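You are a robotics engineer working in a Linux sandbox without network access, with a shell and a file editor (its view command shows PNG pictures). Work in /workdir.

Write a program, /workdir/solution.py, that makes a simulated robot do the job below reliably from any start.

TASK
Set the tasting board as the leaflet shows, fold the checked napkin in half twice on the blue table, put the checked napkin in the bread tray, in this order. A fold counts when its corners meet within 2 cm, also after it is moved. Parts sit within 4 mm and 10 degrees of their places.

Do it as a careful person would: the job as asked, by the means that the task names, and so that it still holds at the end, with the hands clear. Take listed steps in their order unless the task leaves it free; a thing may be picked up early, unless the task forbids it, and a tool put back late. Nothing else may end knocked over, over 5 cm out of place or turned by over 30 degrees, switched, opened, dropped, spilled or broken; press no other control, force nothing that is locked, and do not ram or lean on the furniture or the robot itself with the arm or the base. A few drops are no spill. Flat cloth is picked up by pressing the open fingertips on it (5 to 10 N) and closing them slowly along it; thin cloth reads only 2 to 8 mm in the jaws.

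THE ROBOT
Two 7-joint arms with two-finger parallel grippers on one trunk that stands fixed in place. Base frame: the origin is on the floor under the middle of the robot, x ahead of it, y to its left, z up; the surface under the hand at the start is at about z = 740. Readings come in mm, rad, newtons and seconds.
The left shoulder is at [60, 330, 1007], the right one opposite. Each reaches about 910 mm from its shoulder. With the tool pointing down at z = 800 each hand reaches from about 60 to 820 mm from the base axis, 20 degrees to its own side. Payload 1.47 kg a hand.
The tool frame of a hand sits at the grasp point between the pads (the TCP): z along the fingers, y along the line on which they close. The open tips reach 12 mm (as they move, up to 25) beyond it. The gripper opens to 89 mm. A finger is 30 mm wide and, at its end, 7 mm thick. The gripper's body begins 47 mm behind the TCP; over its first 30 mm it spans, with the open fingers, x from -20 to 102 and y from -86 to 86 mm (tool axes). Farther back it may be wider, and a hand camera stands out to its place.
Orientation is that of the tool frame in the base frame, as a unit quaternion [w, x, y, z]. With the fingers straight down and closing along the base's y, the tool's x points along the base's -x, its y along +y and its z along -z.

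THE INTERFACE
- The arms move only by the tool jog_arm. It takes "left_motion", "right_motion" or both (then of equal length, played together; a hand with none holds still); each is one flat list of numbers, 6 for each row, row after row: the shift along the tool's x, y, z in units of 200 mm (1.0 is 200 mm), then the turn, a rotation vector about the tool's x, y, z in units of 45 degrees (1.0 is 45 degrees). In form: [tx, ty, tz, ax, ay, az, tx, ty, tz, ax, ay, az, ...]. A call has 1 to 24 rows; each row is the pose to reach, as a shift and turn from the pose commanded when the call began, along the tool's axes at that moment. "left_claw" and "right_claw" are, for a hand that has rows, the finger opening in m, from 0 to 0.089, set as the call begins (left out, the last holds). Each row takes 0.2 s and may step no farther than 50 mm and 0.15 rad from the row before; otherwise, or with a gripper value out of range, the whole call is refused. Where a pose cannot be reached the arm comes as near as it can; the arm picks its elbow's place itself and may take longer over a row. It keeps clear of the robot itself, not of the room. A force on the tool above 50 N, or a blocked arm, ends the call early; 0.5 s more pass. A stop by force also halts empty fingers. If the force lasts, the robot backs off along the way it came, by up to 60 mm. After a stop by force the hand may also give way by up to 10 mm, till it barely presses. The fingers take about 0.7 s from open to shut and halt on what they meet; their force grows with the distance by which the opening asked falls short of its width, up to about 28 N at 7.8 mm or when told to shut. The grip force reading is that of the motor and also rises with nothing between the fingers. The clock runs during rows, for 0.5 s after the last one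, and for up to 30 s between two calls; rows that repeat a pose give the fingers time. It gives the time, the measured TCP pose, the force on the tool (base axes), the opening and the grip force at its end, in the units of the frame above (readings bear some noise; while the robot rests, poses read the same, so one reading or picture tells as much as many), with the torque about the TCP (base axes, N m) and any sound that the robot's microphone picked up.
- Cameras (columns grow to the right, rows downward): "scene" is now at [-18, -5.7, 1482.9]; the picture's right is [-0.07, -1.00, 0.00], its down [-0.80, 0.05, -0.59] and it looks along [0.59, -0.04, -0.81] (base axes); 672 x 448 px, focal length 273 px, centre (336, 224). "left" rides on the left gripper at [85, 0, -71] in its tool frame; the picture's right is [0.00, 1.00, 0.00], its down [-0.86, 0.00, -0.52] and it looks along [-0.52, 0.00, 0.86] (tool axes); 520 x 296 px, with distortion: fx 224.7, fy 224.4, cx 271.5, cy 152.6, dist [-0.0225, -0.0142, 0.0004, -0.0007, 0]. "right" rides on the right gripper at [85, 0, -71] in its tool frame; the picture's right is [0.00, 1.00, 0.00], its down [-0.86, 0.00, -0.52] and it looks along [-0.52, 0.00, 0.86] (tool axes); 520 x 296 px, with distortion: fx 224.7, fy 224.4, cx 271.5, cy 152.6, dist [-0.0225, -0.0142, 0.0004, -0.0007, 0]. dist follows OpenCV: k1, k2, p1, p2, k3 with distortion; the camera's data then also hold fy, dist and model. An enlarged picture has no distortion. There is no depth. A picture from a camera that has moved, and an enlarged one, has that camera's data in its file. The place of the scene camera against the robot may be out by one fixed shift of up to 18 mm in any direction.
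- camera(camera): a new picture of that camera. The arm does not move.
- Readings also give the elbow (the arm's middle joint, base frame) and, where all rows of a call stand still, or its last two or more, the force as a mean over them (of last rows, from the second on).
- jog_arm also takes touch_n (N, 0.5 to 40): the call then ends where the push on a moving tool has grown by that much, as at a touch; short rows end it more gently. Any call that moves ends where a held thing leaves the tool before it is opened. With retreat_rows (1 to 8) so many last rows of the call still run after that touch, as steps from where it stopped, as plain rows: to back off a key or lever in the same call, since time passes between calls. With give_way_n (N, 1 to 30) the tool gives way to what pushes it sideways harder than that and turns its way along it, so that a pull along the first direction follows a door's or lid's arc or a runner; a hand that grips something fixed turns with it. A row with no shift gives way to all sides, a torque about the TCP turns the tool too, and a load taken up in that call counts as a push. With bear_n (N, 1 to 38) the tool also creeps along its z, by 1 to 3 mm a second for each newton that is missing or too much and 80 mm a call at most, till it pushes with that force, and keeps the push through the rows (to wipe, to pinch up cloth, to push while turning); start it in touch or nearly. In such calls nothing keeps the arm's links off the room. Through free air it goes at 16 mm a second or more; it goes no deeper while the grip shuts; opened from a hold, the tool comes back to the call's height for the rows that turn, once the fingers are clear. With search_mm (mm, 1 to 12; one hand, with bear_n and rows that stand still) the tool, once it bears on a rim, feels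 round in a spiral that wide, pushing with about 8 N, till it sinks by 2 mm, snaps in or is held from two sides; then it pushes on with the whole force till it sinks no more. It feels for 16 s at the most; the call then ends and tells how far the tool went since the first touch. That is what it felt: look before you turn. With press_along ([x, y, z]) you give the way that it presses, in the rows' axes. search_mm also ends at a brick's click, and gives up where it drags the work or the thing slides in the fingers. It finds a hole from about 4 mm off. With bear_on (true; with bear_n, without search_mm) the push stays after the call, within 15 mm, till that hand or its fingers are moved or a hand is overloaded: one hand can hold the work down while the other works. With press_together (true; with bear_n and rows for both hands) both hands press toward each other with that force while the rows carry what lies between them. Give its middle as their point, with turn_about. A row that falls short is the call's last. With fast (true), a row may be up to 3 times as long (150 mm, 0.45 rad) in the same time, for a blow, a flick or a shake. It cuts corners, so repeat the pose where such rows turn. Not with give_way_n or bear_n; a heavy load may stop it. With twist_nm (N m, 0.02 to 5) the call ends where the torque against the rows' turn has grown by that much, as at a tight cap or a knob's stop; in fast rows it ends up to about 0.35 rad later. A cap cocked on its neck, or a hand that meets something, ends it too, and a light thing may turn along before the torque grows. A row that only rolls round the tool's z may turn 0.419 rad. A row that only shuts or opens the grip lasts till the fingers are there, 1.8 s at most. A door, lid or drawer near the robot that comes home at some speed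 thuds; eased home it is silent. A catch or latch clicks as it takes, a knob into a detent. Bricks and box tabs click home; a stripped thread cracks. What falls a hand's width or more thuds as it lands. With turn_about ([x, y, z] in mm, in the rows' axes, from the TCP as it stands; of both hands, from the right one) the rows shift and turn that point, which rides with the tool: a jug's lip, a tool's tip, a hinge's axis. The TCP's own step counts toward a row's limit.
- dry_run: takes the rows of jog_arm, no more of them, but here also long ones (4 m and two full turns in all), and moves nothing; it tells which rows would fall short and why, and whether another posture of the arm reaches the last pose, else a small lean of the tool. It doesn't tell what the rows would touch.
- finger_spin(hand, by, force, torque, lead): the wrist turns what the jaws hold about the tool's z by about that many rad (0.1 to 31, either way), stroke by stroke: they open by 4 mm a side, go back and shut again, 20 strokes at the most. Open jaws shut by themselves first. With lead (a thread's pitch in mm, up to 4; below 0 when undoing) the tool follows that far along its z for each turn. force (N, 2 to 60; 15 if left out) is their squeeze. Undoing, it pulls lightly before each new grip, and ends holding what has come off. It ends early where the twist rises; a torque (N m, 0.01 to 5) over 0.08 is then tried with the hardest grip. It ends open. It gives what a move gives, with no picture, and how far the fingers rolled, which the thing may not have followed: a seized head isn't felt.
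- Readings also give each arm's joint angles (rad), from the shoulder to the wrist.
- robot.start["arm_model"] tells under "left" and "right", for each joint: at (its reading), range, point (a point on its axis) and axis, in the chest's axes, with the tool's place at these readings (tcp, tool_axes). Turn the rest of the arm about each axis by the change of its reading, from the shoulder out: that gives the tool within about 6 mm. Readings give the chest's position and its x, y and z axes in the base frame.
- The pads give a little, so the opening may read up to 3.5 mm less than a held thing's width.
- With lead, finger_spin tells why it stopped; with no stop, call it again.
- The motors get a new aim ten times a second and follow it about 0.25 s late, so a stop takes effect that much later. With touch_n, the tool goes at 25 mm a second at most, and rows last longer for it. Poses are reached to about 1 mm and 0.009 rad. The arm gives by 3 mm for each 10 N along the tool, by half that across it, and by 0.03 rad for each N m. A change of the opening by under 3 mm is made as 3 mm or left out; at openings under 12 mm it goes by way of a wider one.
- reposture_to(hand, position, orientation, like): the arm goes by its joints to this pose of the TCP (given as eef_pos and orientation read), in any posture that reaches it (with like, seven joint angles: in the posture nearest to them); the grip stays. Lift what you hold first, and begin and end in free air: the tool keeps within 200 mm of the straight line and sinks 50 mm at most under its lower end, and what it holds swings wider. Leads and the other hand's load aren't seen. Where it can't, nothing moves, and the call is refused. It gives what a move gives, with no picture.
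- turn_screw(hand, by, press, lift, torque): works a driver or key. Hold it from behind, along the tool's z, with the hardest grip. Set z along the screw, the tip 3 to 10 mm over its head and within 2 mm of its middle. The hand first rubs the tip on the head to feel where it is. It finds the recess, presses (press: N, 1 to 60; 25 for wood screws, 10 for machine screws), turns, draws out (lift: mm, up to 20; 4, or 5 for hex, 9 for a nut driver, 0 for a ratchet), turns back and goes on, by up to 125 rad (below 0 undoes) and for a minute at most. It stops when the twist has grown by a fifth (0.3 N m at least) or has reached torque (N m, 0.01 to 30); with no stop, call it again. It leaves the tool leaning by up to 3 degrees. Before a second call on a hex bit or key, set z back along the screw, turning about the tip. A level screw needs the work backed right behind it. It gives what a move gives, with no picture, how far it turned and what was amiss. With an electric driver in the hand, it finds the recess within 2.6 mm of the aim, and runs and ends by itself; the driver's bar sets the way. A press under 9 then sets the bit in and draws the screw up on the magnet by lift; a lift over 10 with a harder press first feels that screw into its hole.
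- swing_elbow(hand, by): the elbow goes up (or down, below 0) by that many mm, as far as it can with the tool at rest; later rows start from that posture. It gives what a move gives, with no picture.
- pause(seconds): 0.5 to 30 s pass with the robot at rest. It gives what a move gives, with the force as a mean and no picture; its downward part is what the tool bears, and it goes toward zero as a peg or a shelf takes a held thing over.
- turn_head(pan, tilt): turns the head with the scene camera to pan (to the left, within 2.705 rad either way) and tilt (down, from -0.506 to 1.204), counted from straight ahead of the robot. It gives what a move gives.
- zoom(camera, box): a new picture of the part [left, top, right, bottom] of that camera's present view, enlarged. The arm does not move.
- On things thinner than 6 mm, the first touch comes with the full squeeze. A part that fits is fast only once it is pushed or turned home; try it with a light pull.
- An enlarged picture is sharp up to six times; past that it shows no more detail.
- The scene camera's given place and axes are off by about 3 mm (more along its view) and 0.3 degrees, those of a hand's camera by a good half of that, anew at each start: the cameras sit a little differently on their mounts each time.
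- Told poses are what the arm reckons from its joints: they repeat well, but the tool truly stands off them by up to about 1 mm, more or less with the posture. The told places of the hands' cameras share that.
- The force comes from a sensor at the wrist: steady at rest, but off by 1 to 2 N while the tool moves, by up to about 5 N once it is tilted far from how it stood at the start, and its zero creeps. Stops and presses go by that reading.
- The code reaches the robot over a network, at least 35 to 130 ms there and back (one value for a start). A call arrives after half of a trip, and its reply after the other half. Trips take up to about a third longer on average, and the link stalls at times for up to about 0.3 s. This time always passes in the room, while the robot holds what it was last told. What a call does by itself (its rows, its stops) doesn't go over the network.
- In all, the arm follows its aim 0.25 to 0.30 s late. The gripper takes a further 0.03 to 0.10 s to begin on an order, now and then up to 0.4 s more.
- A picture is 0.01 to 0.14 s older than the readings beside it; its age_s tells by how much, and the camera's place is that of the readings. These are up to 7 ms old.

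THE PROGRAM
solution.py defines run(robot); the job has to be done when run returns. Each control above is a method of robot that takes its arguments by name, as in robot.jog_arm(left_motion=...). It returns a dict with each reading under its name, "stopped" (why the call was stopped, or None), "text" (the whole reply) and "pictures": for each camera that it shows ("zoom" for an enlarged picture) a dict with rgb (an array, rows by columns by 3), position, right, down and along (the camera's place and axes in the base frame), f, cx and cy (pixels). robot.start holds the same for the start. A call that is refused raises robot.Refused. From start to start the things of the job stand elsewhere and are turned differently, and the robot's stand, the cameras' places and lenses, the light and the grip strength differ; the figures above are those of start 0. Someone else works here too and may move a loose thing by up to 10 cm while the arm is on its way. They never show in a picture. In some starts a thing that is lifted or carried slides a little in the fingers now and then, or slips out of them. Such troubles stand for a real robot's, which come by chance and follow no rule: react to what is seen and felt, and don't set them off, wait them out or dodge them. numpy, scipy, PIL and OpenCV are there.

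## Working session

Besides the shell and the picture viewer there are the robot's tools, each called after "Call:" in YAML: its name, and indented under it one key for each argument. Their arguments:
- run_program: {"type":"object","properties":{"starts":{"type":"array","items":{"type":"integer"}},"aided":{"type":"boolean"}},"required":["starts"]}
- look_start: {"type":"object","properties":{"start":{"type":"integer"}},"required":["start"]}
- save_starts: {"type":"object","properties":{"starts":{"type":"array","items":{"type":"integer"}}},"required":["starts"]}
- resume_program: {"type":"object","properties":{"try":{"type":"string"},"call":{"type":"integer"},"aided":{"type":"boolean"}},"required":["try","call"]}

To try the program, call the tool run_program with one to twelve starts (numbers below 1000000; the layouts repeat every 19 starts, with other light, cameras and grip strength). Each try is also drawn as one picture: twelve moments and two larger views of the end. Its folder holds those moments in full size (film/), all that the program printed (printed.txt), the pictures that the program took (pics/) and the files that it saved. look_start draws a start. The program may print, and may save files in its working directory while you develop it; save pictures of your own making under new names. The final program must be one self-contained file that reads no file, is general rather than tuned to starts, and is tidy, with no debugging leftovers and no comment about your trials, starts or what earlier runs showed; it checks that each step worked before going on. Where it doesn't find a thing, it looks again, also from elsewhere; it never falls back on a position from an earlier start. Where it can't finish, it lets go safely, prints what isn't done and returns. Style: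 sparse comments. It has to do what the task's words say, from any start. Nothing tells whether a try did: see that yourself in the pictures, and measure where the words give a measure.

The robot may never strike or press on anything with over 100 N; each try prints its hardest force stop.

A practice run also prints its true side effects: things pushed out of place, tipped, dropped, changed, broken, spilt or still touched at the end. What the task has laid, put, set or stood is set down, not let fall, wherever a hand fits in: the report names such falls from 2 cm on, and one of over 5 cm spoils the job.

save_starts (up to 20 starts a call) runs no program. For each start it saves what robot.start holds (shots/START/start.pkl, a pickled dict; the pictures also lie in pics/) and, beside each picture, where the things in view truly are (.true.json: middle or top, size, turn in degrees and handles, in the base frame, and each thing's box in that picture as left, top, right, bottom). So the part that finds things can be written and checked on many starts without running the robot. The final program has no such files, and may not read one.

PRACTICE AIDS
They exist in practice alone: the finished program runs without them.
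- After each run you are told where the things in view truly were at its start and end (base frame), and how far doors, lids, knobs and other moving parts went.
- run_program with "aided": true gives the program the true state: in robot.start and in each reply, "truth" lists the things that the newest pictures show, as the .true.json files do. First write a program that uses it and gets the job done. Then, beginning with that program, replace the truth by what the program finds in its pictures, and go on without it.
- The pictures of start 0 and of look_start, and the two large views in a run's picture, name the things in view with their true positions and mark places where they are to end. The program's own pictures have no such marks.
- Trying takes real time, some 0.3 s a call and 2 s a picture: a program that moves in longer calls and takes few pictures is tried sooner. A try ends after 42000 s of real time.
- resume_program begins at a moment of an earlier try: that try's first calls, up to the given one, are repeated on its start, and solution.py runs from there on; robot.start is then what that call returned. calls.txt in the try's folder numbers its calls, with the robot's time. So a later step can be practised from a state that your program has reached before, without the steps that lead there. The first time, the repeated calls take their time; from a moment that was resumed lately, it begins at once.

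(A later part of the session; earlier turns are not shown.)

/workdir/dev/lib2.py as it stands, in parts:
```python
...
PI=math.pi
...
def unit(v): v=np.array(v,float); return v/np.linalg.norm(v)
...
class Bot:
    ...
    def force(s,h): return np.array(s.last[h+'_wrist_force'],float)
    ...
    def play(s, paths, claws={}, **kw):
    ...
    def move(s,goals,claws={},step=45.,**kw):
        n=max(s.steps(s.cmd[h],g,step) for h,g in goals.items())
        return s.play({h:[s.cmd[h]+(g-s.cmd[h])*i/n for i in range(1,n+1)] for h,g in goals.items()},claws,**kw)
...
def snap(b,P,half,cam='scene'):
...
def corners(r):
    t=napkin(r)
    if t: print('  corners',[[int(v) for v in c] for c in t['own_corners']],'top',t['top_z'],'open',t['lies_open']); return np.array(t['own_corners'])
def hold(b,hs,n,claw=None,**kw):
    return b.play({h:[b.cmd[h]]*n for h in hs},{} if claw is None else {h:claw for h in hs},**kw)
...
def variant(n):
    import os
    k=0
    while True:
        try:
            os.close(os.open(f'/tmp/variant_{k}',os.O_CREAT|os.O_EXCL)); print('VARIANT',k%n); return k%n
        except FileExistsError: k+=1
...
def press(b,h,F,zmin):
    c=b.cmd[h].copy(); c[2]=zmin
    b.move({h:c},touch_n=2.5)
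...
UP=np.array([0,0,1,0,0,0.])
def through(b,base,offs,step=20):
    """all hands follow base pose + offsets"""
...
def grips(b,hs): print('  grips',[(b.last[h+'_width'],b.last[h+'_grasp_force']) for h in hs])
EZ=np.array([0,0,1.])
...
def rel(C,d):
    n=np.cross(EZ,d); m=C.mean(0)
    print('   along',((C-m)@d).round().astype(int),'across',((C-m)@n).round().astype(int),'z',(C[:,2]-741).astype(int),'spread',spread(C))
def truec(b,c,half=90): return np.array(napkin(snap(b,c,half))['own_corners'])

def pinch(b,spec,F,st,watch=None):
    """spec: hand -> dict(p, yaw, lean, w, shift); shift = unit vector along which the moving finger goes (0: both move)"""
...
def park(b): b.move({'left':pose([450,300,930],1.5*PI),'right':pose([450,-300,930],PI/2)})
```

View /workdir/start0/pics/000_scene.png

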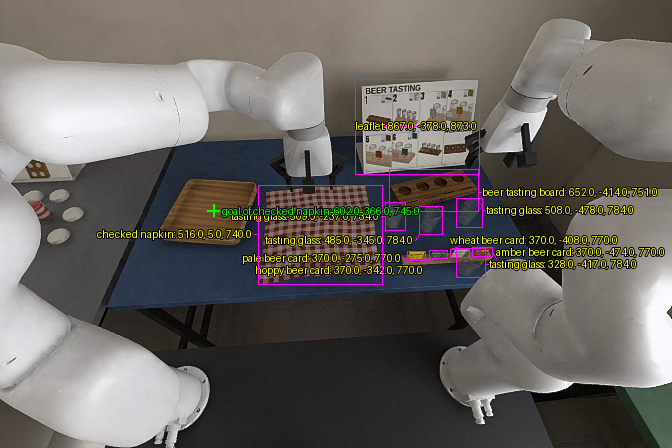

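```bash
cd /workdir; ls runs; ls runs/022_start0 runs/022_start0/pics; cat dev/zs.py dev/tops.py dev/top.py dev/viz.py dev/lay.py dev/mont.py; nproc; free -g
```

```text
002_start0
003_start0
004_start0
005_start0
006_start0
007_start0
008_start0
008_start19
008_start38
008_start57
009_start0
009_start19
009_start38
009_start57
010_start0
010_start19
011_start19
012_start19
013_start19
014_start19
015_start0
016_start0
017_start0
017_start19
018_start0
018_start19
019_start0
020_start0
020_start19
020_start38
020_start57
021_start0
022_start0
022_start19
022_start38
022_start57
023_start0
024_start0
025_start0
025_start19
025_start38
025_start57
026_start0
026_start19
026_start38
026_start57
027_start0
028_start0
028_start19
028_start38
028_start57
runs/022_start0:
calls.txt
film
film.png
pics
printed.txt
solution.py

runs/022_start0/pics:
000_left.json
000_left.png
000_right.json
000_right.png
000_scene.json
000_scene.png
021_scene.json
021_scene.png
022_zoom.json
022_zoom.png
035_zoom.json
035_zoom.png
043_zoom.json
043_zoom.png
058_zoom.json
058_zoom.png
061_zoom.json
061_zoom.png
069_zoom.json
069_zoom.png
import sys,glob,subprocess
fs=[]
idx=[int(i) for i in sys.argv[2].split(',')]
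for d in sys.argv[3:]:
    for r in sorted(glob.glob(f'/workdir/runs/{d}')):
        z=sorted(glob.glob(r+'/pics/*zoom.png')); fs+=[z[i] for i in idx]
subprocess.run(['python3','/workdir/dev/mont.py','/workdir/pics/m.png',str(len(idx)),sys.argv[1]]+fs)
import sys,glob; sys.path.insert(0,'/workdir/dev')
from top import *
x0,x1,y0,y1,s=map(float,sys.argv[1:6]); ims=[]
for a in sys.argv[6:]:
    d,_,k=a.partition(':'); f=sorted(glob.glob(f'/workdir/runs/{d}/pics/*zoom.png'))[int(k or -1)]
    im=top(load(f),x0,x1,y0,y1,s); cv2.putText(im,a,(3,14),0,0.5,(255,255,0),1); ims.append(im)
save('/workdir/pics/m.png',np.hstack(ims))
import sys, json, numpy as np, cv2
sys.path.insert(0,'/workdir/dev')
from viz import *
def load(f):
    j=json.load(open(f[:-4]+'.json')); j=j.get('camera',j) if isinstance(j.get('camera'),dict) else j
    j['rgb']=cv2.imread(f)[...,::-1].copy(); return j
def top(pic,x0,x1,y0,y1,s,z=741,grid=10,gain=1.6):
    return rect(pic,[0,0,z],[0,-1,0],[-1,0,0],(-y1,-y0),(-x1,-x0),s,grid,gain)
if __name__=='__main__':
    a=sys.argv; save('/workdir/pics/m.png',top(load(a[1]),*map(float,a[2:7])))
import numpy as np, cv2
def proj(pic,P):
    d=np.array(P,float)-np.array(pic['position'])
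    z=d@np.array(pic['along'])
    x=(d@np.array(pic['right']))/z; y=(d@np.array(pic['down']))/z
    if pic.get('dist') is not None:
        k1,k2,p1,p2,k3=pic['dist']; r2=x*x+y*y; f=1+k1*r2+k2*r2*r2+k3*r2**3
        x,y=x*f+2*p1*x*y+p2*(r2+2*x*x), y*f+p1*(r2+2*y*y)+2*p2*x*y
    return np.stack([pic['cx']+pic['f']*x, pic['cy']+pic.get('fy',pic['f'])*y],-1)
def rect(pic,o,u,v,ur,vr,s,grid=10,gain=1.):
    a=np.arange(ur[0],ur[1],1/s); b=np.arange(vr[0],vr[1],1/s)
    P=np.array(o,float)+a[None,:,None]*np.array(u)+b[:,None,None]*np.array(v)
    m=proj(pic,P).astype(np.float32)-0.5
    im=cv2.remap(np.ascontiguousarray(pic['rgb']),m[...,0],m[...,1],cv2.INTER_LINEAR)
    im=np.clip(im.astype(float)*gain,0,255).astype(np.uint8)
    if grid:
        ov=im.copy()
        for g in range(int(np.ceil(ur[0]/grid))*grid,int(ur[1])+1,grid):
            x=int(round((g-ur[0])*s)); cv2.line(ov,(x,0),(x,im.shape[0]),(0,255,0) if g%(5*grid) else (255,255,0),1)
        for g in range(int(np.ceil(vr[0]/grid))*grid,int(vr[1])+1,grid):
            y=int(round((g-vr[0])*s)); cv2.line(ov,(0,y),(im.shape[1],y),(0,255,0) if g%(5*grid) else (255,255,0),1)
        im=cv2.addWeighted(im,0.75,ov,0.25,0)
    return im
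def save(f,im): cv2.imwrite(f,im[...,::-1])
import json, numpy as np, glob, math
def things(n):
    out=[]
    for cam in ('scene','left','right'):
        for t in json.load(open(f'/workdir/shots/{n}/pics/000_{cam}.true.json'))['things']:
            k=t.get('centre',t.get('top'))
            if not any(o['name']==t['name'] and o.get('centre',o.get('top'))==k for o in out): out.append(t)
    return out
def get(T,name): return [t for t in T if t['name']==name]
def boxdist(p,c,size,yaw):
    a=math.radians(yaw); d=np.array(p[:2])-np.array(c[:2]); u=abs(d@[math.cos(a),math.sin(a)])-size[0]/2; v=abs(d@[-math.sin(a),math.cos(a)])-size[1]/2
    return math.hypot(max(u,0),max(v,0)) if max(u,v)>0 else max(u,v)
if __name__=='__main__':
  for n in range(19):
    T=things(n); C=np.array(get(T,'checked napkin')[0]['own_corners']); c=C.mean(0)
    g=lambda sx,sy: C[np.argmax((C-c)@[sx,sy,0])]
    FL,FR,NL,NR=g(1,1),g(1,-1),g(-1,1),g(-1,-1)
    B=get(T,'beer tasting board')[0]; tr=get(T,'bread tray')[0]; lf=get(T,'leaflet'); tb=get(T,'blue table')[0]
    a=math.radians(B['yaw']); u=np.array([math.cos(a),math.sin(a)]); v=np.array([-u[1],u[0]])
    W=[np.array(B['centre'][:2])+u*k+v*16 for k in (-108,108)]
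    R=(FR+NR)/2; L=(FL+NL)/2
    cards=[t for t in T if 'card' in t['name']]
    print(n,'c',c[:2].round(),'R',R[:2].round(),'board %.0f'%boxdist(R,B['centre'],B['size'],B['yaw']),'well',[ (w-R[:2]).round().tolist() for w in W if np.linalg.norm(w-R[:2])<200],'card',min(((np.array(t['centre'][:2])-R[:2]).round().tolist() for t in cards),key=np.linalg.norm),'L',L[:2].round(),'tray %.0f'%boxdist(L,tr['top'],[255,255],tr['yaw']),tr['top'][:2],round((tr['yaw']+45)%90-45),'edge',tb['top'][0]-350)
import sys, glob
from PIL import Image, ImageDraw
out=sys.argv[1]; cols=int(sys.argv[2]); sc=float(sys.argv[3]); fs=sys.argv[4:]
ims=[Image.open(f).convert('RGB') for f in fs]
ims=[i.resize((int(i.width*sc),int(i.height*sc)),Image.LANCZOS) for i in ims]
w=max(i.width for i in ims);h=max(i.height for i in ims)
rows=(len(ims)+cols-1)//cols
M=Image.new('RGB',(w*cols,h*rows))
for k,i in enumerate(ims):
    ImageDraw.Draw(i).text((3,3),fs[k].split('/')[-1][:-4],fill=(255,255,0))
    M.paste(i,(w*(k%cols),h*(k//cols)))
M.save(out)
2
               total        used        free      shared  buff/cache   available
Mem:               3           0           3           0           0           3
Swap:              0           0           0
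```

```bash
cd /workdir
cat > dev/e1.py <<'E'
def run(robot):
    try: main(robot)
    except robot.Refused as e: print('REFUSED',e)
def release(b,hs,out,w,z=None,F=0):
    """open with the inner finger fixed; out = direction of the moving finger"""
    base={h:b.cmd[h].copy() for h in hs}
    for ww in list(range(16,w,12))+[w]:
        b.play({h:[base[h]+np.r_[out*(ww-4)/2,0,0,0]] for h in hs},{h:ww for h in hs},**({'bear_n':F} if F else {}))
def main(robot):
    b=Bot(robot); v=variant(4); ez=EZ
    c=np.array([500,50,741.])
    C=corners(snap(b,c,100))
    o=np.argsort(C[:,0]); ni,fi=o[:2],o[2:]
    n=C[ni].mean(0); f=C[fi].mean(0); n[2]=f[2]=741; ex=unit(f-n); ey=np.cross(ez,ex); a=math.atan2(ex[1],ex[0])
    print('near pair',C[ni]-n,'far pair',C[fi]-f)
    w=[46,66][v%2]
    e0=min((C[ni]-n)@ex)-3
    pl=n-ey*22+ex*(e0+w/2); pr=n-ey*160+ex*(e0+w/2)
    base=pinch(b,{'left':dict(p=pl,yaw=1.5*PI+a,lean=(0,0),w=w,shift=ex),'right':dict(p=pr,yaw=PI/2+a,lean=(0,0),w=w,shift=ex)},7,12)
    hs=list(base); L=360-w
    corners(snap(b,n,60))
    through(b,base,[ez*60+ex*20,ez*200+ex*60,ez*(L+25)+ex*60],step=30); grips(b,hs)
    corners(snap(b,n+ez*150,130))
    through(b,base,[ez*(L+15)-ex*30,ez*(L-2)-ex*30,ez*(L-30)+ex*10,ez*(L-170)+ex*190],step=20)
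    C1=corners(snap(b,n,100)); t=C1[fi].mean(0)-n; t[2]=0; print('t',t)
    through(b,base,[t+ez*(L-185)+ex*130,t+ez*90+ex*60,t+ez*45+ex*20,t+ez*12],step=15)
    rel(truec(b,n+t+ex*70,60),ex)
    through(b,base,[t+ez*7])
    release(b,hs,-ex,w+6)
    b.move({h:b.cmd[h]+UP*100 for h in hs})
    park(b)
    rel(truec(b,n+t+ex*90-ey*90,55),ex)
E
cat dev/lib2.py dev/e1.py > solution.py; rm -f /tmp/variant_*; sed -n 10,20p runs/022_start0/calls.txt | cut -c1-150
```

```text
10 16.6 s jog_arm
11 22.6 s jog_arm
12 25.9 s jog_arm
13 27.3 s jog_arm
14 28.9 s jog_arm
15 32.4 s jog_arm
16 32.4 s camera
17 32.5 s zoom
18 35.0 s jog_arm
19 36.8 s jog_arm
20 38.3 s jog_arm
```

Call:
resume_program:
  try: "022_start0"
  call: 17
  aided: true

```text
start 0: the program ran to its end; ended at 69 s after 28 calls; force stops 0; side effects: none; picture: runs/029_start0/film.png
truly, at the start (base frame, mm): beer tasting board middle [652.0, -414.0, 751.0], turned -76.0 degrees; tasting glass middle [509.0, -237.0, 784.0], turned 14.0 degrees; wheat beer card middle [370.0, -408.0, 770.0], turned -90.0 degrees; tasting glass middle [485.0, -345.0, 784.0], turned -122.0 degrees; pale beer card middle [370.0, -275.0, 770.0], turned -90.0 degrees; tasting glass middle [328.0, -417.0, 784.0], turned -3.0 degrees; amber beer card middle [370.0, -474.0, 770.0], turned -90.0 degrees; tasting glass middle [508.0, -478.0, 784.0], turned 24.0 degrees; hoppy beer card middle [370.0, -342.0, 770.0], turned -90.0 degrees; checked napkin middle [516.0, 5.0, 740.0], its own corners [[325.0, 186.0, 741.0], [338.0, -176.0, 741.0], [698.0, -170.0, 741.0], [685.0, 193.0, 741.0]], 100% lying open; blue table top [645.0, -30.0, 740.0], turned -90.0 degrees; bread tray top [602.0, 366.0, 745.0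], turned -98.0 degrees; leaflet middle [867.0, -378.0, 873.0], turned -86.0 degrees
truly, at the end (base frame, mm): beer tasting board middle [652.0, -414.0, 751.0], turned -76.0 degrees; tasting glass middle [509.0, -237.0, 784.0], turned 14.0 degrees; wheat beer card middle [370.0, -408.0, 770.0], turned -90.0 degrees; tasting glass middle [485.0, -345.0, 784.0], turned -122.0 degrees; pale beer card middle [370.0, -275.0, 770.0], turned -90.0 degrees; tasting glass middle [328.0, -417.0, 784.0], turned -3.0 degrees; amber beer card middle [370.0, -474.0, 770.0], turned -90.0 degrees; tasting glass middle [508.0, -478.0, 784.0], turned 24.0 degrees; hoppy beer card middle [370.0, -342.0, 770.0], turned -90.0 degrees; checked napkin middle [435.0, -51.0, 752.0], its own corners [[383.0, 17.0, 749.0], [467.0, -108.0, 742.0], [405.0, -4.0, 741.0], [403.0, 42.0, 741.0]], 23% lying open; blue table top [645.0, -30.0, 740.0], turned -90.0 degrees; bread tray top [602.0, 366.0, 745.0], turned -98.0 degrees; bread tray middle [602.0, 366.0, 755.0], turned -98.0 degrees; leaflet middle [867.0, -378.0, 873.0], turned -86.0 degrees
VARIANT 0
  corners [[327, 84, 742], [334, 77, 741], [695, 86, 741], [687, 92, 742]] top 753.0 open 0.53
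near pair [[-3.5  3.5  1. ]
 [ 3.5 -3.5  0. ]] far pair [[-4.  3.  1.]
 [ 4. -3.  0.]]
pinch [(7.2, 20.2), (2.5, 28.2)] [[10, 10, 8, 12], [10, 8, 8, 7]]
  corners [[361, 74, 743], [335, 67, 741], [686, 81, 741], [678, 87, 742]] top 774.0 open 0.49
  grips [(2.5, 6.7), (2.5, 27.7)]
  corners [[422, 76, 1073], [435, -99, 986], [426, 13, 741], [430, 75, 761]] top 1103.0 open 0.08
  corners [[552, 79, 878], [509, -79, 790], [399, -3, 741], [373, 39, 741]] top 907.0 open 0.26
t [ 55.5 -62.5   0. ]
   along [-13  40 -12 -16] across [  28 -100   13   60] z [5 1 0 0] spread 170
   along [-31  50  -9 -10] across [ 31 -96   9  56] z [8 1 0 0] spread 163
```

```bash
cd /workdir; python3 dev/zs.py 0.8 1,2 '029_*'
```

```text
(no output)
```

View /workdir/pics/m.png

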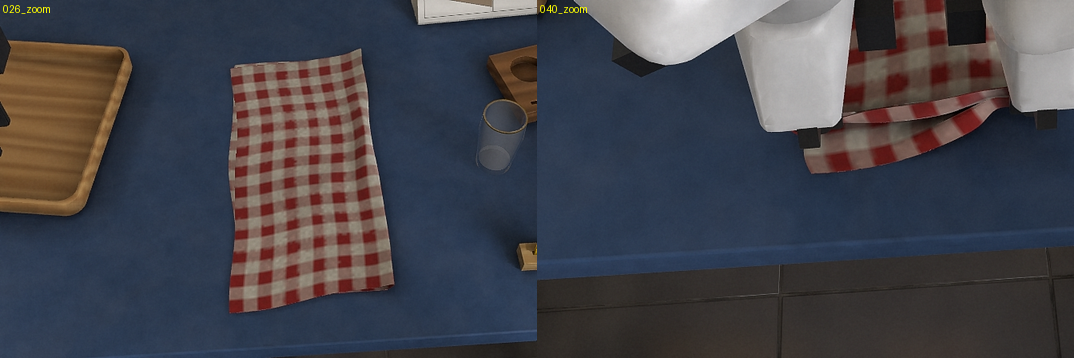

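```bash
cd /workdir; for r in 019_start0 020_start0 021_start0 023_start0; do echo "== $r"; awk '/^def (run|main)/{f=1} f' runs/$r/solution.py | grep -n "pinch\|grab\|w=" | cut -c1-260; grep -h "pinch\|along" runs/$r/printed.txt | cut -c1-160; done
```

```text
== 019_start0
6:    spec={'left':dict(p=E+ex*(8-48)/2,yaw=1.5*PI+a,lean=-ey[:2]*ln-ex[:2]*0.03,w=56,shift=-ex),
7:          'right':dict(p=K-ex*(12-30)/2,yaw=PI/2+a,lean=ey[:2]*ln+ex[:2]*0.03,w=42,shift=ex)}
8:    base=pinch(b,spec,8,8)
14:    hold(b,list(base),3,claw=30)
pinch [(2.8, 5.7), (2.0, 27.9)] [[7, 8, 0, 5, 6, 8, 7], [9, 9, 0, 8, 6, 8, 7]]
   along [ 177 -162 -170  155] across [-5  8  7 -9] z [0 0 1 1] spread 347
   along [ 47 -38 -49  40] across [-19  35  -4 -12] z [58 18 56 82] spread 111
   along [ 48 -55 -36  42] across [ -2  16 -18   3] z [0 0 0 2] spread 105
   along [ 49 -56 -37  43] across [ -2  17 -17   2] z [0 0 0 1] spread 107
== 020_start0
9:        base=pinch(b,{'left':dict(p=F,yaw=PI+a,lean=ex[:2]*0.3,w=40,shift=(0,0)),'right':dict(p=N,yaw=PI+a,lean=(0,0),w=40,shift=(0,0))},7,40)
14:        hold(b,list(base),3,claw=30)
19:        spec={'left':dict(p=L-ey*26,yaw=1.5*PI+a,lean=(0,0),w=40,shift=(0,0)),'right':dict(p=R+ey*20,yaw=1.5*PI+a,lean=(0,0),w=40,shift=(0,0))}
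20:        base=pinch(b,spec,7,40)
30:        hold(b,list(base),3,claw=30)
pinch [(2.0, 11.2), (2.0, 28.4)] [[8, 6], [9, 6]]
   along [ 186 -177 -185  175] across [ 6  2 -1 -7] z [33 30 33 33] spread 371
   along [ 187 -176 -187  176] across [ 8  0 -8  0] z [1 1 0 0] spread 375
== 021_start0
11:        for ww in list(range(w-st,11,-st))+[0]: hold(b,[h],1,claw=ww,bear_n=F)
14:        hold(b,[h],3,claw=w,bear_n=F)
== 023_start0
5:    base=pinch(b,{h:dict(p=O+d*(8-58)/2,yaw=0.75*PI,lean=-d[:2]*0.04,w=66,shift=-d)},9,9)
11:    hold(b,[h],3,claw=40)
   along [ 3  3 -3 -2] across [-7 10  6 -9] z [0 0 0 3] spread 20
pinch [(5.2, 5.0)] [[10, 11, 11, 10, 11, 12, 10]]
   along [ 3  3 -3 -3] across [-7 10  6 -9] z [0 0 0 3] spread 20
   along [ 3  1 -2 -2] across [-12   0  13  -1] z [48 54 53 60] spread 26
   along [ 3  2 -1 -4] across [-13  -3  16   1] z [22 28 29 35] spread 30
   along [-5  4  9 -8] across [-24 -14  28  11] z [ 5  6 26 17] spread 58
```

```bash
cd /workdir; cat > dev/e1.py <<'E'
def run(robot):
    try: main(robot)
    except robot.Refused as e: print('REFUSED',e)
def release(b,hs,out,w,z=None,F=0):
    """open with the inner finger fixed; out = direction of the moving finger"""
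    base={h:b.cmd[h].copy() for h in hs}
    for ww in list(range(16,w,12))+[w]:
        b.play({h:[base[h]+np.r_[out*(ww-4)/2,0,0,0]] for h in hs},{h:ww for h in hs},**({'bear_n':F} if F else {}))
def main(robot):
    b=Bot(robot); v=variant(4); ez=EZ
    c=np.array([500,50,741.])
    C=np.array([[327, 84, 742], [334, 77, 741], [695, 86, 741], [687, 92, 742.]])
    o=np.argsort(C[:,0]); ni,fi=o[:2],o[2:]
    n=C[ni].mean(0); f=C[fi].mean(0); n[2]=f[2]=741; ex=unit(f-n); ey=np.cross(ez,ex); a=math.atan2(ex[1],ex[0])
    far=[1,0,1,0][v]; w=[54,54,68,68][v]; tilt=[0.05,0.08,0.04,0.06][v]
    d=ex
    if far: n,f,ni,fi,d=f,n,fi,ni,-ex
    e0=min((C[ni]-n)@d)-4
    pl=n-ey*22+d*(e0+w/2); pr=n-ey*160+d*(e0+w/2-(5 if far else 0))
    base=pinch(b,{'left':dict(p=pl,yaw=1.5*PI+a,lean=d[:2]*tilt,w=w,shift=d),'right':dict(p=pr,yaw=PI/2+a,lean=d[:2]*tilt,w=w,shift=d)},7,12)
    hs=list(base); L=360-w
    corners(snap(b,n,60))
    X=d*(110 if far else 30)
    through(b,base,[ez*60+d*20,ez*200+d*130,ez*(L+25)+d*130],step=30); grips(b,hs)
    corners(snap(b,n+X+ez*150,130))
    through(b,base,[X+ez*(L+15)-d*10,X+ez*(L-2)-d*10,X+ez*(L-30)+d*30,X+ez*(L-170)+d*200],step=20)
    C1=corners(snap(b,n+X,100)); t=C1[fi].mean(0)-n; t[2]=0; print('t',t)
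    through(b,base,[t+ez*(L-185)+d*130,t+ez*90+d*60,t+ez*45+d*20,t+ez*12],step=15)
    rel(truec(b,n+t+d*70,60),d)
    through(b,base,[t+ez*7])
    release(b,hs,-d,w+6)
    b.move({h:b.cmd[h]+UP*100 for h in hs})
    park(b)
    rel(truec(b,n+t+d*90-ey*90,55),d)
E
cat dev/lib2.py dev/e1.py > solution.py; rm -f /tmp/variant_*
```

```text
(no output)
```

Call:
resume_program:
  try: "022_start0"
  call: 17
  aided: true

```text
start 0: the program ran to its end; ended at 73 s after 29 calls; force stops 0; side effects: none; picture: runs/030_start0/film.png
truly, at the start (base frame, mm): beer tasting board middle [652.0, -414.0, 751.0], turned -76.0 degrees; tasting glass middle [509.0, -237.0, 784.0], turned 14.0 degrees; wheat beer card middle [370.0, -408.0, 770.0], turned -90.0 degrees; tasting glass middle [485.0, -345.0, 784.0], turned -122.0 degrees; pale beer card middle [370.0, -275.0, 770.0], turned -90.0 degrees; tasting glass middle [328.0, -417.0, 784.0], turned -3.0 degrees; amber beer card middle [370.0, -474.0, 770.0], turned -90.0 degrees; tasting glass middle [508.0, -478.0, 784.0], turned 24.0 degrees; hoppy beer card middle [370.0, -342.0, 770.0], turned -90.0 degrees; checked napkin middle [516.0, 5.0, 740.0], its own corners [[325.0, 186.0, 741.0], [338.0, -176.0, 741.0], [698.0, -170.0, 741.0], [685.0, 193.0, 741.0]], 100% lying open; blue table top [645.0, -30.0, 740.0], turned -90.0 degrees; bread tray top [602.0, 366.0, 745.0], turned -98.0 degrees; leaflet middle [867.0, -378.0, 873.0], turned -86.0 degrees
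truly, at the end (base frame, mm): beer tasting board middle [652.0, -414.0, 751.0], turned -76.0 degrees; tasting glass middle [509.0, -237.0, 784.0], turned 14.0 degrees; wheat beer card middle [370.0, -408.0, 770.0], turned -90.0 degrees; tasting glass middle [485.0, -345.0, 784.0], turned -122.0 degrees; pale beer card middle [370.0, -275.0, 770.0], turned -90.0 degrees; tasting glass middle [328.0, -417.0, 784.0], turned -3.0 degrees; amber beer card middle [370.0, -474.0, 770.0], turned -90.0 degrees; tasting glass middle [508.0, -478.0, 784.0], turned 24.0 degrees; hoppy beer card middle [370.0, -342.0, 770.0], turned -90.0 degrees; checked napkin middle [483.0, -72.0, 749.0], its own corners [[481.0, 67.0, 741.0], [516.0, -55.0, 741.0], [446.0, -99.0, 742.0], [519.0, 10.0, 749.0]], 29% lying open; blue table top [645.0, -30.0, 740.0], turned -90.0 degrees; bread tray top [602.0, 366.0, 745.0], turned -98.0 degrees; bread tray middle [602.0, 366.0, 755.0], turned -98.0 degrees; leaflet middle [867.0, -378.0, 873.0], turned -86.0 degrees
VARIANT 0
pinch [(10.5, 25.1), (3.2, 12.3)] [[7, 8, 8, 9, 7], [7, 8, 8, 8, 8]]
  corners [[333, 89, 742], [340, 82, 741], [660, 79, 741], [649, 81, 773]] top 773.0 open 0.47
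  grips [(10.0, 23.9), (3.2, 12.3)]
  corners [[507, 79, 742], [498, -44, 741], [602, -53, 972], [522, 77, 1097]] top 1097.0 open 0.09
  corners [[514, 84, 741], [501, -48, 741], [404, -63, 768], [342, 73, 902]] top 904.0 open 0.33
t [-183.5  -71.     0. ]
   along [-11 -34  55 -11] across [-92  38  80 -26] z [ 0  0  1 37] spread 184
   along [  7 -25  46 -29] across [-86  36  79 -29] z [0 0 1 8] spread 170
```

Call:
resume_program:
  try: "022_start0"
  call: 17
  aided: true

```text
start 0: the program ran to its end; ended at 72 s after 29 calls; force stops 0; side effects: none; picture: runs/031_start0/film.png
truly, at the start (base frame, mm): beer tasting board middle [652.0, -414.0, 751.0], turned -76.0 degrees; tasting glass middle [509.0, -237.0, 784.0], turned 14.0 degrees; wheat beer card middle [370.0, -408.0, 770.0], turned -90.0 degrees; tasting glass middle [485.0, -345.0, 784.0], turned -122.0 degrees; pale beer card middle [370.0, -275.0, 770.0], turned -90.0 degrees; tasting glass middle [328.0, -417.0, 784.0], turned -3.0 degrees; amber beer card middle [370.0, -474.0, 770.0], turned -90.0 degrees; tasting glass middle [508.0, -478.0, 784.0], turned 24.0 degrees; hoppy beer card middle [370.0, -342.0, 770.0], turned -90.0 degrees; checked napkin middle [516.0, 5.0, 740.0], its own corners [[325.0, 186.0, 741.0], [338.0, -176.0, 741.0], [698.0, -170.0, 741.0], [685.0, 193.0, 741.0]], 100% lying open; blue table top [645.0, -30.0, 740.0], turned -90.0 degrees; bread tray top [602.0, 366.0, 745.0], turned -98.0 degrees; leaflet middle [867.0, -378.0, 873.0], turned -86.0 degrees
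truly, at the end (base frame, mm): beer tasting board middle [652.0, -414.0, 751.0], turned -76.0 degrees; tasting glass middle [509.0, -237.0, 784.0], turned 14.0 degrees; wheat beer card middle [370.0, -408.0, 770.0], turned -90.0 degrees; tasting glass middle [485.0, -345.0, 784.0], turned -122.0 degrees; pale beer card middle [370.0, -275.0, 770.0], turned -90.0 degrees; tasting glass middle [328.0, -417.0, 784.0], turned -3.0 degrees; amber beer card middle [370.0, -474.0, 770.0], turned -90.0 degrees; tasting glass middle [508.0, -478.0, 784.0], turned 24.0 degrees; hoppy beer card middle [370.0, -342.0, 770.0], turned -90.0 degrees; checked napkin middle [471.0, -56.0, 747.0], its own corners [[455.0, 44.0, 745.0], [494.0, -137.0, 747.0], [459.0, 18.0, 741.0], [452.0, 63.0, 741.0]], 25% lying open; blue table top [645.0, -30.0, 740.0], turned -90.0 degrees; bread tray top [602.0, 366.0, 745.0], turned -98.0 degrees; bread tray middle [602.0, 366.0, 755.0], turned -98.0 degrees; leaflet middle [867.0, -378.0, 873.0], turned -86.0 degrees
VARIANT 1
pinch [(2.5, 7.3), (2.8, 3.3)] [[9, 10, 7, 4, 5], [12, 10, 7, 5, 5]]
  corners [[374, 82, 754], [357, 72, 741], [695, 86, 741], [687, 92, 742]] top 778.0 open 0.49
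  grips [(2.5, 7.6), (2.8, 3.5)]
  corners [[504, 86, 1075], [513, -90, 969], [534, 33, 741], [519, 68, 746]] top 1098.0 open 0.09
  corners [[604, 88, 879], [550, -97, 787], [456, 22, 741], [430, 63, 741]] top 902.0 open 0.3
t [112.5 -38.    0. ]
   along [  5  64 -25 -44] across [  42 -125   21   62] z [14  7  0  0] spread 216
   along [ -9  26  -6 -11] across [  47 -135   21   66] z [4 6 0 0] spread 204
```

```bash
cd /workdir; cat > dev/e1.py <<'E'
def run(robot):
    try: main(robot)
    except robot.Refused as e: print('REFUSED',e)
def release(b,hs,out,w,F):
    base={h:b.cmd[h].copy() for h in hs}
    for h in hs: press(b,h,F,base[h][2]-20)
    hold(b,hs,3,bear_n=F); log=[]
    for ww in list(range(16,w,12))+[w]:
        g={h:base[h]+np.r_[out*(ww-4)/2,0,0,0] for h in hs}
        for h in hs: g[h][2]=b.cmd[h][2]
        b.play({h:[g[h]]*2 for h in hs},{h:ww for h in hs},bear_n=F); log.append([round(b.force(h)[2]) for h in hs])
    print('release',np.array(log).T.tolist())
def main(robot):
    b=Bot(robot); v=variant(4); ez=EZ
    c=np.array([500,50,741.])
    C=np.array([[327, 84, 742], [334, 77, 741], [695, 86, 741], [687, 92, 742.]])
    o=np.argsort(C[:,0]); ni,fi=o[:2],o[2:]
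    n=C[ni].mean(0); f=C[fi].mean(0); n[2]=f[2]=741; ex=unit(f-n); ey=np.cross(ez,ex); a=math.atan2(ex[1],ex[0])
    far=[0,1,0,1][v]; w=[72,72,64,64][v]; tilt=0.0
    d=ex
    if far: n,f,ni,fi,d=f,n,fi,ni,-ex
    e0=12
    pl=n-ey*22+d*(e0+w/2); pr=n-ey*160+d*(e0+w/2+(-5 if far else 8))
    base=pinch(b,{'left':dict(p=pl,yaw=1.5*PI+a,lean=d[:2]*tilt,w=w,shift=d),'right':dict(p=pr,yaw=PI/2+a,lean=d[:2]*tilt,w=w,shift=d)},9,10)
    hs=list(base); L=360-w-e0
    corners(snap(b,n,60))
    X=d*(90 if far else 30)
    through(b,base,[ez*60+d*20,ez*200+d*130,ez*(L+25)+d*130],step=30); grips(b,hs)
    corners(snap(b,n+X+ez*150,130))
    through(b,base,[X+ez*(L+15)-d*40,X+ez*(L-2)-d*40,X+ez*(L-30)+d*0,X+ez*(L-170)+d*170],step=20)
    C1=corners(snap(b,n+X,100)); t=C1[fi].mean(0)-n; t[2]=0; print('t',t)
    through(b,base,[t+ez*(L-185)+d*80,t+ez*70+d*45,t+ez*40+d*15,t+ez*16],step=15)
    rel(truec(b,n+t+d*70,60),d)
    release(b,hs,-d,w+6,5)
    b.move({h:b.cmd[h]+UP*100 for h in hs})
    park(b)
    rel(truec(b,n+t+d*90-ey*90,55),d)
E
cat dev/lib2.py dev/e1.py > solution.py; rm -f /tmp/variant_*
```

```text
(no output)
```

Call:
resume_program:
  try: "022_start0"
  call: 17
  aided: true

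```text
start 0: the program ran to its end; ended at 77 s after 35 calls; force stops 0; side effects: none; picture: runs/032_start0/film.png
truly, at the start (base frame, mm): beer tasting board middle [652.0, -414.0, 751.0], turned -76.0 degrees; tasting glass middle [509.0, -237.0, 784.0], turned 14.0 degrees; wheat beer card middle [370.0, -408.0, 770.0], turned -90.0 degrees; tasting glass middle [485.0, -345.0, 784.0], turned -122.0 degrees; pale beer card middle [370.0, -275.0, 770.0], turned -90.0 degrees; tasting glass middle [328.0, -417.0, 784.0], turned -3.0 degrees; amber beer card middle [370.0, -474.0, 770.0], turned -90.0 degrees; tasting glass middle [508.0, -478.0, 784.0], turned 24.0 degrees; hoppy beer card middle [370.0, -342.0, 770.0], turned -90.0 degrees; checked napkin middle [516.0, 5.0, 740.0], its own corners [[325.0, 186.0, 741.0], [338.0, -176.0, 741.0], [698.0, -170.0, 741.0], [685.0, 193.0, 741.0]], 100% lying open; blue table top [645.0, -30.0, 740.0], turned -90.0 degrees; bread tray top [602.0, 366.0, 745.0], turned -98.0 degrees; leaflet middle [867.0, -378.0, 873.0], turned -86.0 degrees
truly, at the end (base frame, mm): beer tasting board middle [652.0, -414.0, 751.0], turned -76.0 degrees; tasting glass middle [509.0, -237.0, 784.0], turned 14.0 degrees; wheat beer card middle [370.0, -408.0, 770.0], turned -90.0 degrees; tasting glass middle [485.0, -345.0, 784.0], turned -122.0 degrees; pale beer card middle [370.0, -275.0, 770.0], turned -90.0 degrees; tasting glass middle [328.0, -417.0, 784.0], turned -3.0 degrees; amber beer card middle [370.0, -474.0, 770.0], turned -90.0 degrees; tasting glass middle [508.0, -478.0, 784.0], turned 24.0 degrees; hoppy beer card middle [370.0, -342.0, 770.0], turned -90.0 degrees; checked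 napkin middle [500.0, -12.0, 745.0], its own corners [[425.0, 68.0, 743.0], [452.0, 66.0, 742.0], [390.0, 59.0, 741.0], [418.0, 87.0, 741.0]], 27% lying open; blue table top [645.0, -30.0, 740.0], turned -90.0 degrees; bread tray top [602.0, 366.0, 745.0], turned -98.0 degrees; bread tray middle [602.0, 366.0, 755.0], turned -98.0 degrees; leaflet middle [867.0, -378.0, 873.0], turned -86.0 degrees
VARIANT 0
pinch [(6.5, 23.0), (4.5, 2.6)] [[13, 14, 13, 12, 11, 10, 11], [13, 10, 12, 12, 12, 12, 10]]
  corners [[399, 86, 741], [400, 79, 741], [693, 81, 741], [679, 92, 742]] top 779.0 open 0.42
  grips [(3.2, 28.4), (2.8, 28.2)]
  corners [[531, 86, 1031], [537, 80, 1027], [533, 62, 748], [563, 89, 772]] top 1070.0 open 0.06
  corners [[601, 90, 837], [607, 84, 833], [401, 53, 741], [419, 84, 741]] top 877.0 open 0.32
t [ 79.5 -12.    0. ]
   along [ 33  41 -51 -23] across [  2  -4 -13  16] z [7 2 0 0] spread 92
release [[2, 4, 2, 2, 1, 1, 3], [0, 1, 3, 2, 0, 2, 5]]
   along [  4  31 -32  -3] across [ -2  -5 -10  17] z [2 1 0 0] spread 62
```

Call:
resume_program:
  try: "022_start0"
  call: 17
  aided: true

```text
start 0: the program ran to its end; ended at 80 s after 35 calls; force stops 0; side effects: none; picture: runs/033_start0/film.png
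truly, at the start (base frame, mm): beer tasting board middle [652.0, -414.0, 751.0], turned -76.0 degrees; tasting glass middle [509.0, -237.0, 784.0], turned 14.0 degrees; wheat beer card middle [370.0, -408.0, 770.0], turned -90.0 degrees; tasting glass middle [485.0, -345.0, 784.0], turned -122.0 degrees; pale beer card middle [370.0, -275.0, 770.0], turned -90.0 degrees; tasting glass middle [328.0, -417.0, 784.0], turned -3.0 degrees; amber beer card middle [370.0, -474.0, 770.0], turned -90.0 degrees; tasting glass middle [508.0, -478.0, 784.0], turned 24.0 degrees; hoppy beer card middle [370.0, -342.0, 770.0], turned -90.0 degrees; checked napkin middle [516.0, 5.0, 740.0], its own corners [[325.0, 186.0, 741.0], [338.0, -176.0, 741.0], [698.0, -170.0, 741.0], [685.0, 193.0, 741.0]], 100% lying open; blue table top [645.0, -30.0, 740.0], turned -90.0 degrees; bread tray top [602.0, 366.0, 745.0], turned -98.0 degrees; leaflet middle [867.0, -378.0, 873.0], turned -86.0 degrees
truly, at the end (base frame, mm): beer tasting board middle [652.0, -414.0, 751.0], turned -76.0 degrees; tasting glass middle [509.0, -237.0, 784.0], turned 14.0 degrees; wheat beer card middle [370.0, -408.0, 770.0], turned -90.0 degrees; tasting glass middle [485.0, -345.0, 784.0], turned -122.0 degrees; pale beer card middle [370.0, -275.0, 770.0], turned -90.0 degrees; tasting glass middle [328.0, -417.0, 784.0], turned -3.0 degrees; amber beer card middle [370.0, -474.0, 770.0], turned -90.0 degrees; tasting glass middle [508.0, -478.0, 784.0], turned 24.0 degrees; hoppy beer card middle [370.0, -342.0, 770.0], turned -90.0 degrees; checked napkin middle [459.0, 0.0, 746.0], its own corners [[518.0, 118.0, 741.0], [506.0, 54.0, 741.0], [453.0, 70.0, 742.0], [466.0, 78.0, 742.0]],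 27% lying open; blue table top [645.0, -30.0, 740.0], turned -90.0 degrees; bread tray top [602.0, 366.0, 745.0], turned -98.0 degrees; bread tray middle [602.0, 366.0, 755.0], turned -98.0 degrees; leaflet middle [867.0, -378.0, 873.0], turned -86.0 degrees
VARIANT 1
pinch [(4.8, 4.4), (3.5, 7.4)] [[10, 11, 12, 12, 11, 11, 9], [10, 12, 12, 11, 11, 10, 9]]
SHORT left [609.  65. 781.] [605.1  67.8 773.1] [0.429, 0.702, 0.023, 1.616, -0.016, 0.841, 2.056]
  corners [[319, 91, 742], [328, 83, 741], [629, 79, 741], [619, 84, 741]] top 776.0 open 0.44
  grips [(2.8, 28.1), (3.5, 6.9)]
  corners [[452, 108, 761], [475, 59, 741], [492, 73, 1016], [491, 77, 1030]] top 1070.0 open 0.06
  corners [[530, 117, 741], [511, 55, 741], [362, 71, 821], [361, 76, 836]] top 876.0 open 0.3
t [-170.5   -3.     0. ]
   along [-46 -24  35  35] across [-36  26   8   1] z [0 0 1 5] spread 92
release [[6, 6, 5, 4, 2, 0, 4], [6, 4, 4, 3, 2, 0, 4]]
   along [-33 -20  33  20] across [-37  26   9   2] z [0 0 1 1] spread 81
```

```bash
cd /workdir; python3 dev/zs.py 0.5 1,2,3,4 '032_*' '033_*'
```

```text
(no output)
```

View /workdir/pics/m.png

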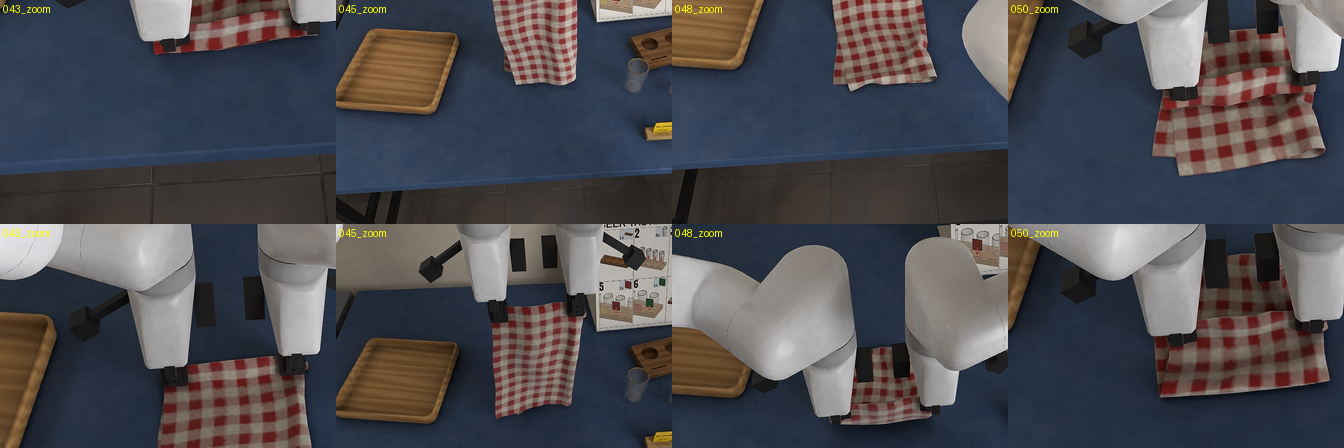

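```bash
cd /workdir; for r in runs/01[2-8]* runs/022* runs/024* runs/025*; do echo "== $r $(awk '/^def (run|main)/{f=1} f' $r/solution.py | grep -o "grab(b.*\|w=[^,]*" | tail -2 | tr '\n' ' ' | cut -c1-200)"; grep -h "pinch\|grab\|along\|corners" $r/printed.txt | tail -5 | cut -c1-150; done
```

```text
== runs/012_start19 grab(b,spec,w,F,st); G=base w=44) 
grab [(10.5, 25.1), (10.0, 24.7)] [[8, 8, 8, 7, 8, 6, 8, 7], [8, 8, 8, 8, 8, 7, 8, 7]]
  corners [[495, 81, 766], [478, 9, 741], [564, -56, 741], [509, 72, 784]] top 952.0 open 0.11
  corners [[426, 85, 741], [438, -8, 741], [452, -56, 741], [460, 77, 741]] top 781.0 open 0.3
  corners [[425, 87, 741], [438, -8, 741], [452, -56, 741], [460, 78, 741]] top 776.0 open 0.32
== runs/013_start19 grab(b,spec,w,F,st); G=base w=44) 
grab [(4.1, 7.5), (7.6, 16.4)] [[10, 9, 9, 8, 9, 7, 8, 8], [10, 9, 8, 9, 8, 7, 7, 7]]
  corners [[502, 85, 785], [508, 69, 780], [530, 81, 785], [528, 95, 799]] top 961.0 open 0.05
  corners [[444, 86, 742], [444, 71, 741], [454, 82, 741], [476, 98, 741]] top 783.0 open 0.22
  corners [[444, 87, 742], [444, 71, 741], [454, 82, 741], [476, 99, 741]] top 776.0 open 0.26
== runs/014_start19 grab(b,spec,w,F,st); G=base w=44) 
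grab [(10.5, 25.3), (9.2, 26.5)] [[16, 14, 15, 14, 15, 14, 15, 15], [15, 15, 15, 14, 15, 15, 14, 14]]
  corners [[511, 82, 769], [515, 66, 767], [535, 80, 769], [530, 88, 786]] top 951.0 open 0.08
  corners [[432, 85, 741], [440, 66, 742], [468, 80, 741], [458, 88, 744]] top 773.0 open 0.22
  corners [[430, 86, 741], [439, 68, 741], [467, 81, 741], [456, 88, 743]] top 771.0 open 0.25
== runs/015_start0 
== runs/016_start0 
== runs/017_start0 grab(b,{h:(s-d*(din-w/2),1.5*PI+a,(0,0))},w,F2,8) w=30) 
grab [(8.8, 28.2)] [[13, 13, 12, 12, 13, 13, 13]]
   along [ 8 -7 -7  5] across [-7 11 -4  0] z [0 0 0 3] spread 24
   along [ -4  19  -3 -13] across [-13   0   2  10] z [79 68 66 80] spread 36
   along [ 10  -7 -10   7] across [-12  15   1  -4] z [5 5 9 9] spread 33
   along [ 10  -6 -11   6] across [-12  16   1  -4] z [5 5 9 9] spread 32
== runs/017_start19 grab(b,{h:(s-d*(din-w/2),1.5*PI+a,(0,0))},w,F2,8) w=30) 
grab [(10.5, 24.4)] [[11, 10, 9, 9, 10, 10, 10]]
   along [11 -6 -8  4] across [ -4  13   2 -12] z [0 0 0 1] spread 27
   along [ 16  16  -6 -25] across [-2  4  7 -9] z [ 80  76  74 103] spread 51
   along [  5  -6 -11  11] across [ -2  14   2 -14] z [5 5 5 6] spread 33
   along [  5  -6 -10  11] across [ -2  14   2 -14] z [5 5 5 5] spread 33
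== runs/018_start0 w=44 w=30) 
pinch [(2.0, 11.8), (2.0, 27.8)] [[8, 7], [10, 6]]
   along [-160 -161  161  160] across [ 185 -178 -185  178] z [0 0 0 0] spread 490
   along [-9  2  3  4] across [ 186 -177 -185  176] z [33 30 33 31] spread 372
  corners [[549, 198, 741], [569, -165, 741], [570, -175, 742], [559, 188, 742]] top 754.0 open 0.54
   along [-6  1  2  4] across [ 187 -177 -187  176] z [0 0 1 1] spread 374
== runs/018_start19 w=44 w=30) 
pinch [(1.9, 27.1), (0.0, 21.4)] [[9, 7, 8, 6, 7], [4, 0, 0, 0, 0]]
   along [-172 -179  180  171] across [ 185 -179 -185  179] z [0 0 0 0] spread 511
   along [  10 -178  170   -2] across [ 115  -91 -104   80] z [76  0  0 73] spread 348
  corners [[489, 196, 752], [365, 77, 741], [681, -17, 741], [546, 218, 741]] top 777.0 open 0.49
   along [ -28 -157  156   29] across [  79  -36 -141   99] z [11  0  0  0] spread 330
== runs/022_start0 w=50 w=30) 
   along [ 7 -5 -6  5] across [-3  9  2 -8] z [0 0 0 3] spread 20
pinch [(10.0, 27.2)] [[8, 9, 7, 8, 10, 8]]
   along [ 7 -5 -6  3] across [-3 10  2 -9] z [0 0 0 3] spread 21
   along [-15  12  18 -15] across [-21  15   9  -3] z [26  0  0 31] spread 52
   along [-2 -7  7  2] across [ -94  101   96 -103] z [5 0 2 6] spread 204
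== runs/022_start19 w=50 w=30) 
   along [-17  -8   0  25] across [-15 -14   7  23] z [0 0 0 0] spread 57
pinch [(8.9, 26.6)] [[7, 8, 8, 10, 10, 9]]
   along [-11  -8  -2  21] across [-13 -16   5  24] z [1 0 0 0] spread 49
   along [-26  -5  14  17] across [ -6 -20   3  23] z [28 21 20 36] spread 53
   along [ 26 -30 -10  14] across [-64  10   9  45] z [29  9 11  5] spread 112
== runs/022_start38 w=50 w=30) 
   along [ -2  24 -10 -12] across [-61  29  97 -64] z [0 0 0 1] spread 161
pinch [(2.8, 27.7)] [[9, 10, 8, 8, 10, 8]]
   along [ -1  22 -11 -11] across [-62  30  97 -66] z [0 0 0 1] spread 163
   along [  1  20  -5 -15] across [-39  20  77 -59] z [0 1 0 0] spread 136
   along [ 50 -28 -48  26] across [-27   8  48 -29] z [ 4 17 35  5] spread 128
== runs/022_start57 w=50 w=30) 
   along [ 36  31 -34 -34] across [-8 -3 11 -1] z [1 0 0 0] spread 72
pinch [(2.3, 2.6)] [[9, 10, 7, 8, 9, 10]]
   along [ 38  34 -37 -35] across [-11  -4  14   1] z [1 0 0 1] spread 79
   along [ 46   7 -18 -35] across [  5  -1  13 -17] z [ 0  6  0 11] spread 85
   along [14 -2 -6 -7] across [ 62  -8  -1 -53] z [ 5  5 34 16] spread 118
== runs/024_start0 w=1.5*PI+a w=89) 
   along [-178 -170  178  170] across [ 4  0 -5  1] z [1 0 0 1] spread 356
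   along [-171 -163  173  161] across [ 3 -1 -5  2] z [1 0 0 1] spread 344
   along [-156 -148  158  146] across [ 0 -3 -1  5] z [1 0 0 1] spread 313
   along [-130 -122  132  119] across [ 0 -3 -1  5] z [1 0 0 1] spread 262
   along [-90 -82  98  73] across [-3 -5  2  6] z [1 0 0 1] spread 188
== runs/025_start0 w=66 w=40) 
pinch [(2.0, 28.1), (2.0, 27.6)] [[8, 7], [10, 5]]
== runs/025_start19 w=66 w=40) 
pinch [(1.9, 26.5), (1.9, 26.9)] [[7, 7], [8, 7]]
== runs/025_start38 w=66 w=40) 
pinch [(2.0, 10.1), (2.0, 27.9)] [[7, 7], [10, 5]]
== runs/025_start57 w=66 w=40) 
pinch [(2.0, 26.2), (2.0, 25.7)] [[7, 8], [8, 6]]
```

```bash
cd /workdir; awk '/^def (run|main)/{f=1} f' runs/022_start0/solution.py | sed -n 1,40p | cut -c1-250; cat runs/022_start0/printed.txt | cut -c1-150; python3 dev/zs.py 0.6 1,2,3 022_start0
```

```text
def run(robot):
    b=Bot(robot); v=variant(4); ez=EZ
    tray=thing(robot.start,'bread tray')
    C=np.array(napkin(robot.start)['own_corners'])
    c,FL,FR,NL,NR,ex,ey,a=frame(C)
    w2,F2,ln,sg=[(40,8,.12,-1),(48,10,.12,-1),(40,8,.12,1),(36,10,.2,-1)][v]
    b.move({'left':pose([560,200,950],PI),'right':pose([360,-200,950],PI)})
    F,N=(FL+FR)/2-ex*14,(NL+NR)/2+ex*26
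    base=pinch(b,{'left':dict(p=F,yaw=PI+a,lean=ex[:2]*0.3,w=40,shift=(0,0)),'right':dict(p=N,yaw=PI+a,lean=(0,0),w=40,shift=(0,0))},7,40)
    through(b,base,[ez*195]+laypath(-ey,170,85,60,10))
    hold(b,list(base),3,claw=30)
    through(b,base,[ez*100-ey*85])
    park(b)
    C2=corners(snap(b,c,100))
    o=np.argsort(C2@ex); n=C2[o[:2]].mean(0); f=C2[o[2:]].mean(0); ex=unit((f-n)*[1,1,0]); ey=np.cross(ez,ex); a=math.atan2(ex[1],ex[0])
    m=(n+f)/2; m[2]=741
    base=pinch(b,{'left':dict(p=m+ey*3,yaw=1.5*PI+a,lean=-ey[:2]*ln,w=w2,shift=(0,0)),'right':dict(p=m-ey*168,yaw=PI/2+a,lean=ey[:2]*ln,w=w2,shift=(0,0))},F2,50)
    through(b,base,[ez*195]); rel(truec(b,c+ez*120,60),ex); grips(b,base); print(b.force('left'),b.force('right'))
    d=ex*sg
    through(b,base,laypath(d,168,70,60,10))
    hold(b,list(base),3,claw=30)
    through(b,base,[ez*100+d*70])
    park(b)
    C3=truec(b,c,60); rel(C3,d)
    s=C3.mean(0)+d*176-ey*88; h='left'
    base=pinch(b,{h:dict(p=s+d*(14-36)/2,yaw=1.5*PI+a,lean=-d[:2]*0.04,w=50,shift=-d)},8,8)
    rel(truec(b,c,60),d)
    through(b,base,[ez*190]); rel(truec(b,c+ez*120,60),d); grips(b,base)
    T=np.array(tray['top']); ty=math.radians((tray['yaw']+45)%90-45); d=rz(ty)[:,0]*sg
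    base={h:tcp_for(T+ez*1,1.5*PI+ty,(0,0),0)}
    through(b,base,laypath(d,140,62,40,12))
    hold(b,[h],3,claw=30)
    through(b,base,[ez*120+d*62])
    b.go(h,[450,100,1000])
    rel(truec(b,T,60),d)
VARIANT 1
pinch [(2.0, 28.1), (2.0, 27.6)] [[8, 7], [10, 5]]
  corners [[327, 84, 742], [334, 77, 741], [695, 86, 741], [687, 92, 742]] top 753.0 open 0.53
pinch [(3.2, 28.3), (9.5, 26.7)] [[11, 9], [14, 10]]
   along [-20 -13  14  18] across [ 4 -8 -3  8] z [36 31 35 52] spread 42
  grips [(3.2, 28.2), (3.2, 9.4)]
[-0.1 -3.4 -0.3] [-0.7  3.1 -0.4]
   along [ 7 -5 -6  5] across [-3  9  2 -8] z [0 0 0 3] spread 20
pinch [(10.0, 27.2)] [[8, 9, 7, 8, 10, 8]]
   along [ 7 -5 -6  3] across [-3 10  2 -9] z [0 0 0 3] spread 21
   along [-15  12  18 -15] across [-21  15   9  -3] z [26  0  0 31] spread 52
  grips [(9.2, 25.0)]
   along [-2 -7  7  2] across [ -94  101   96 -103] z [5 0 2 6] spread 204
```

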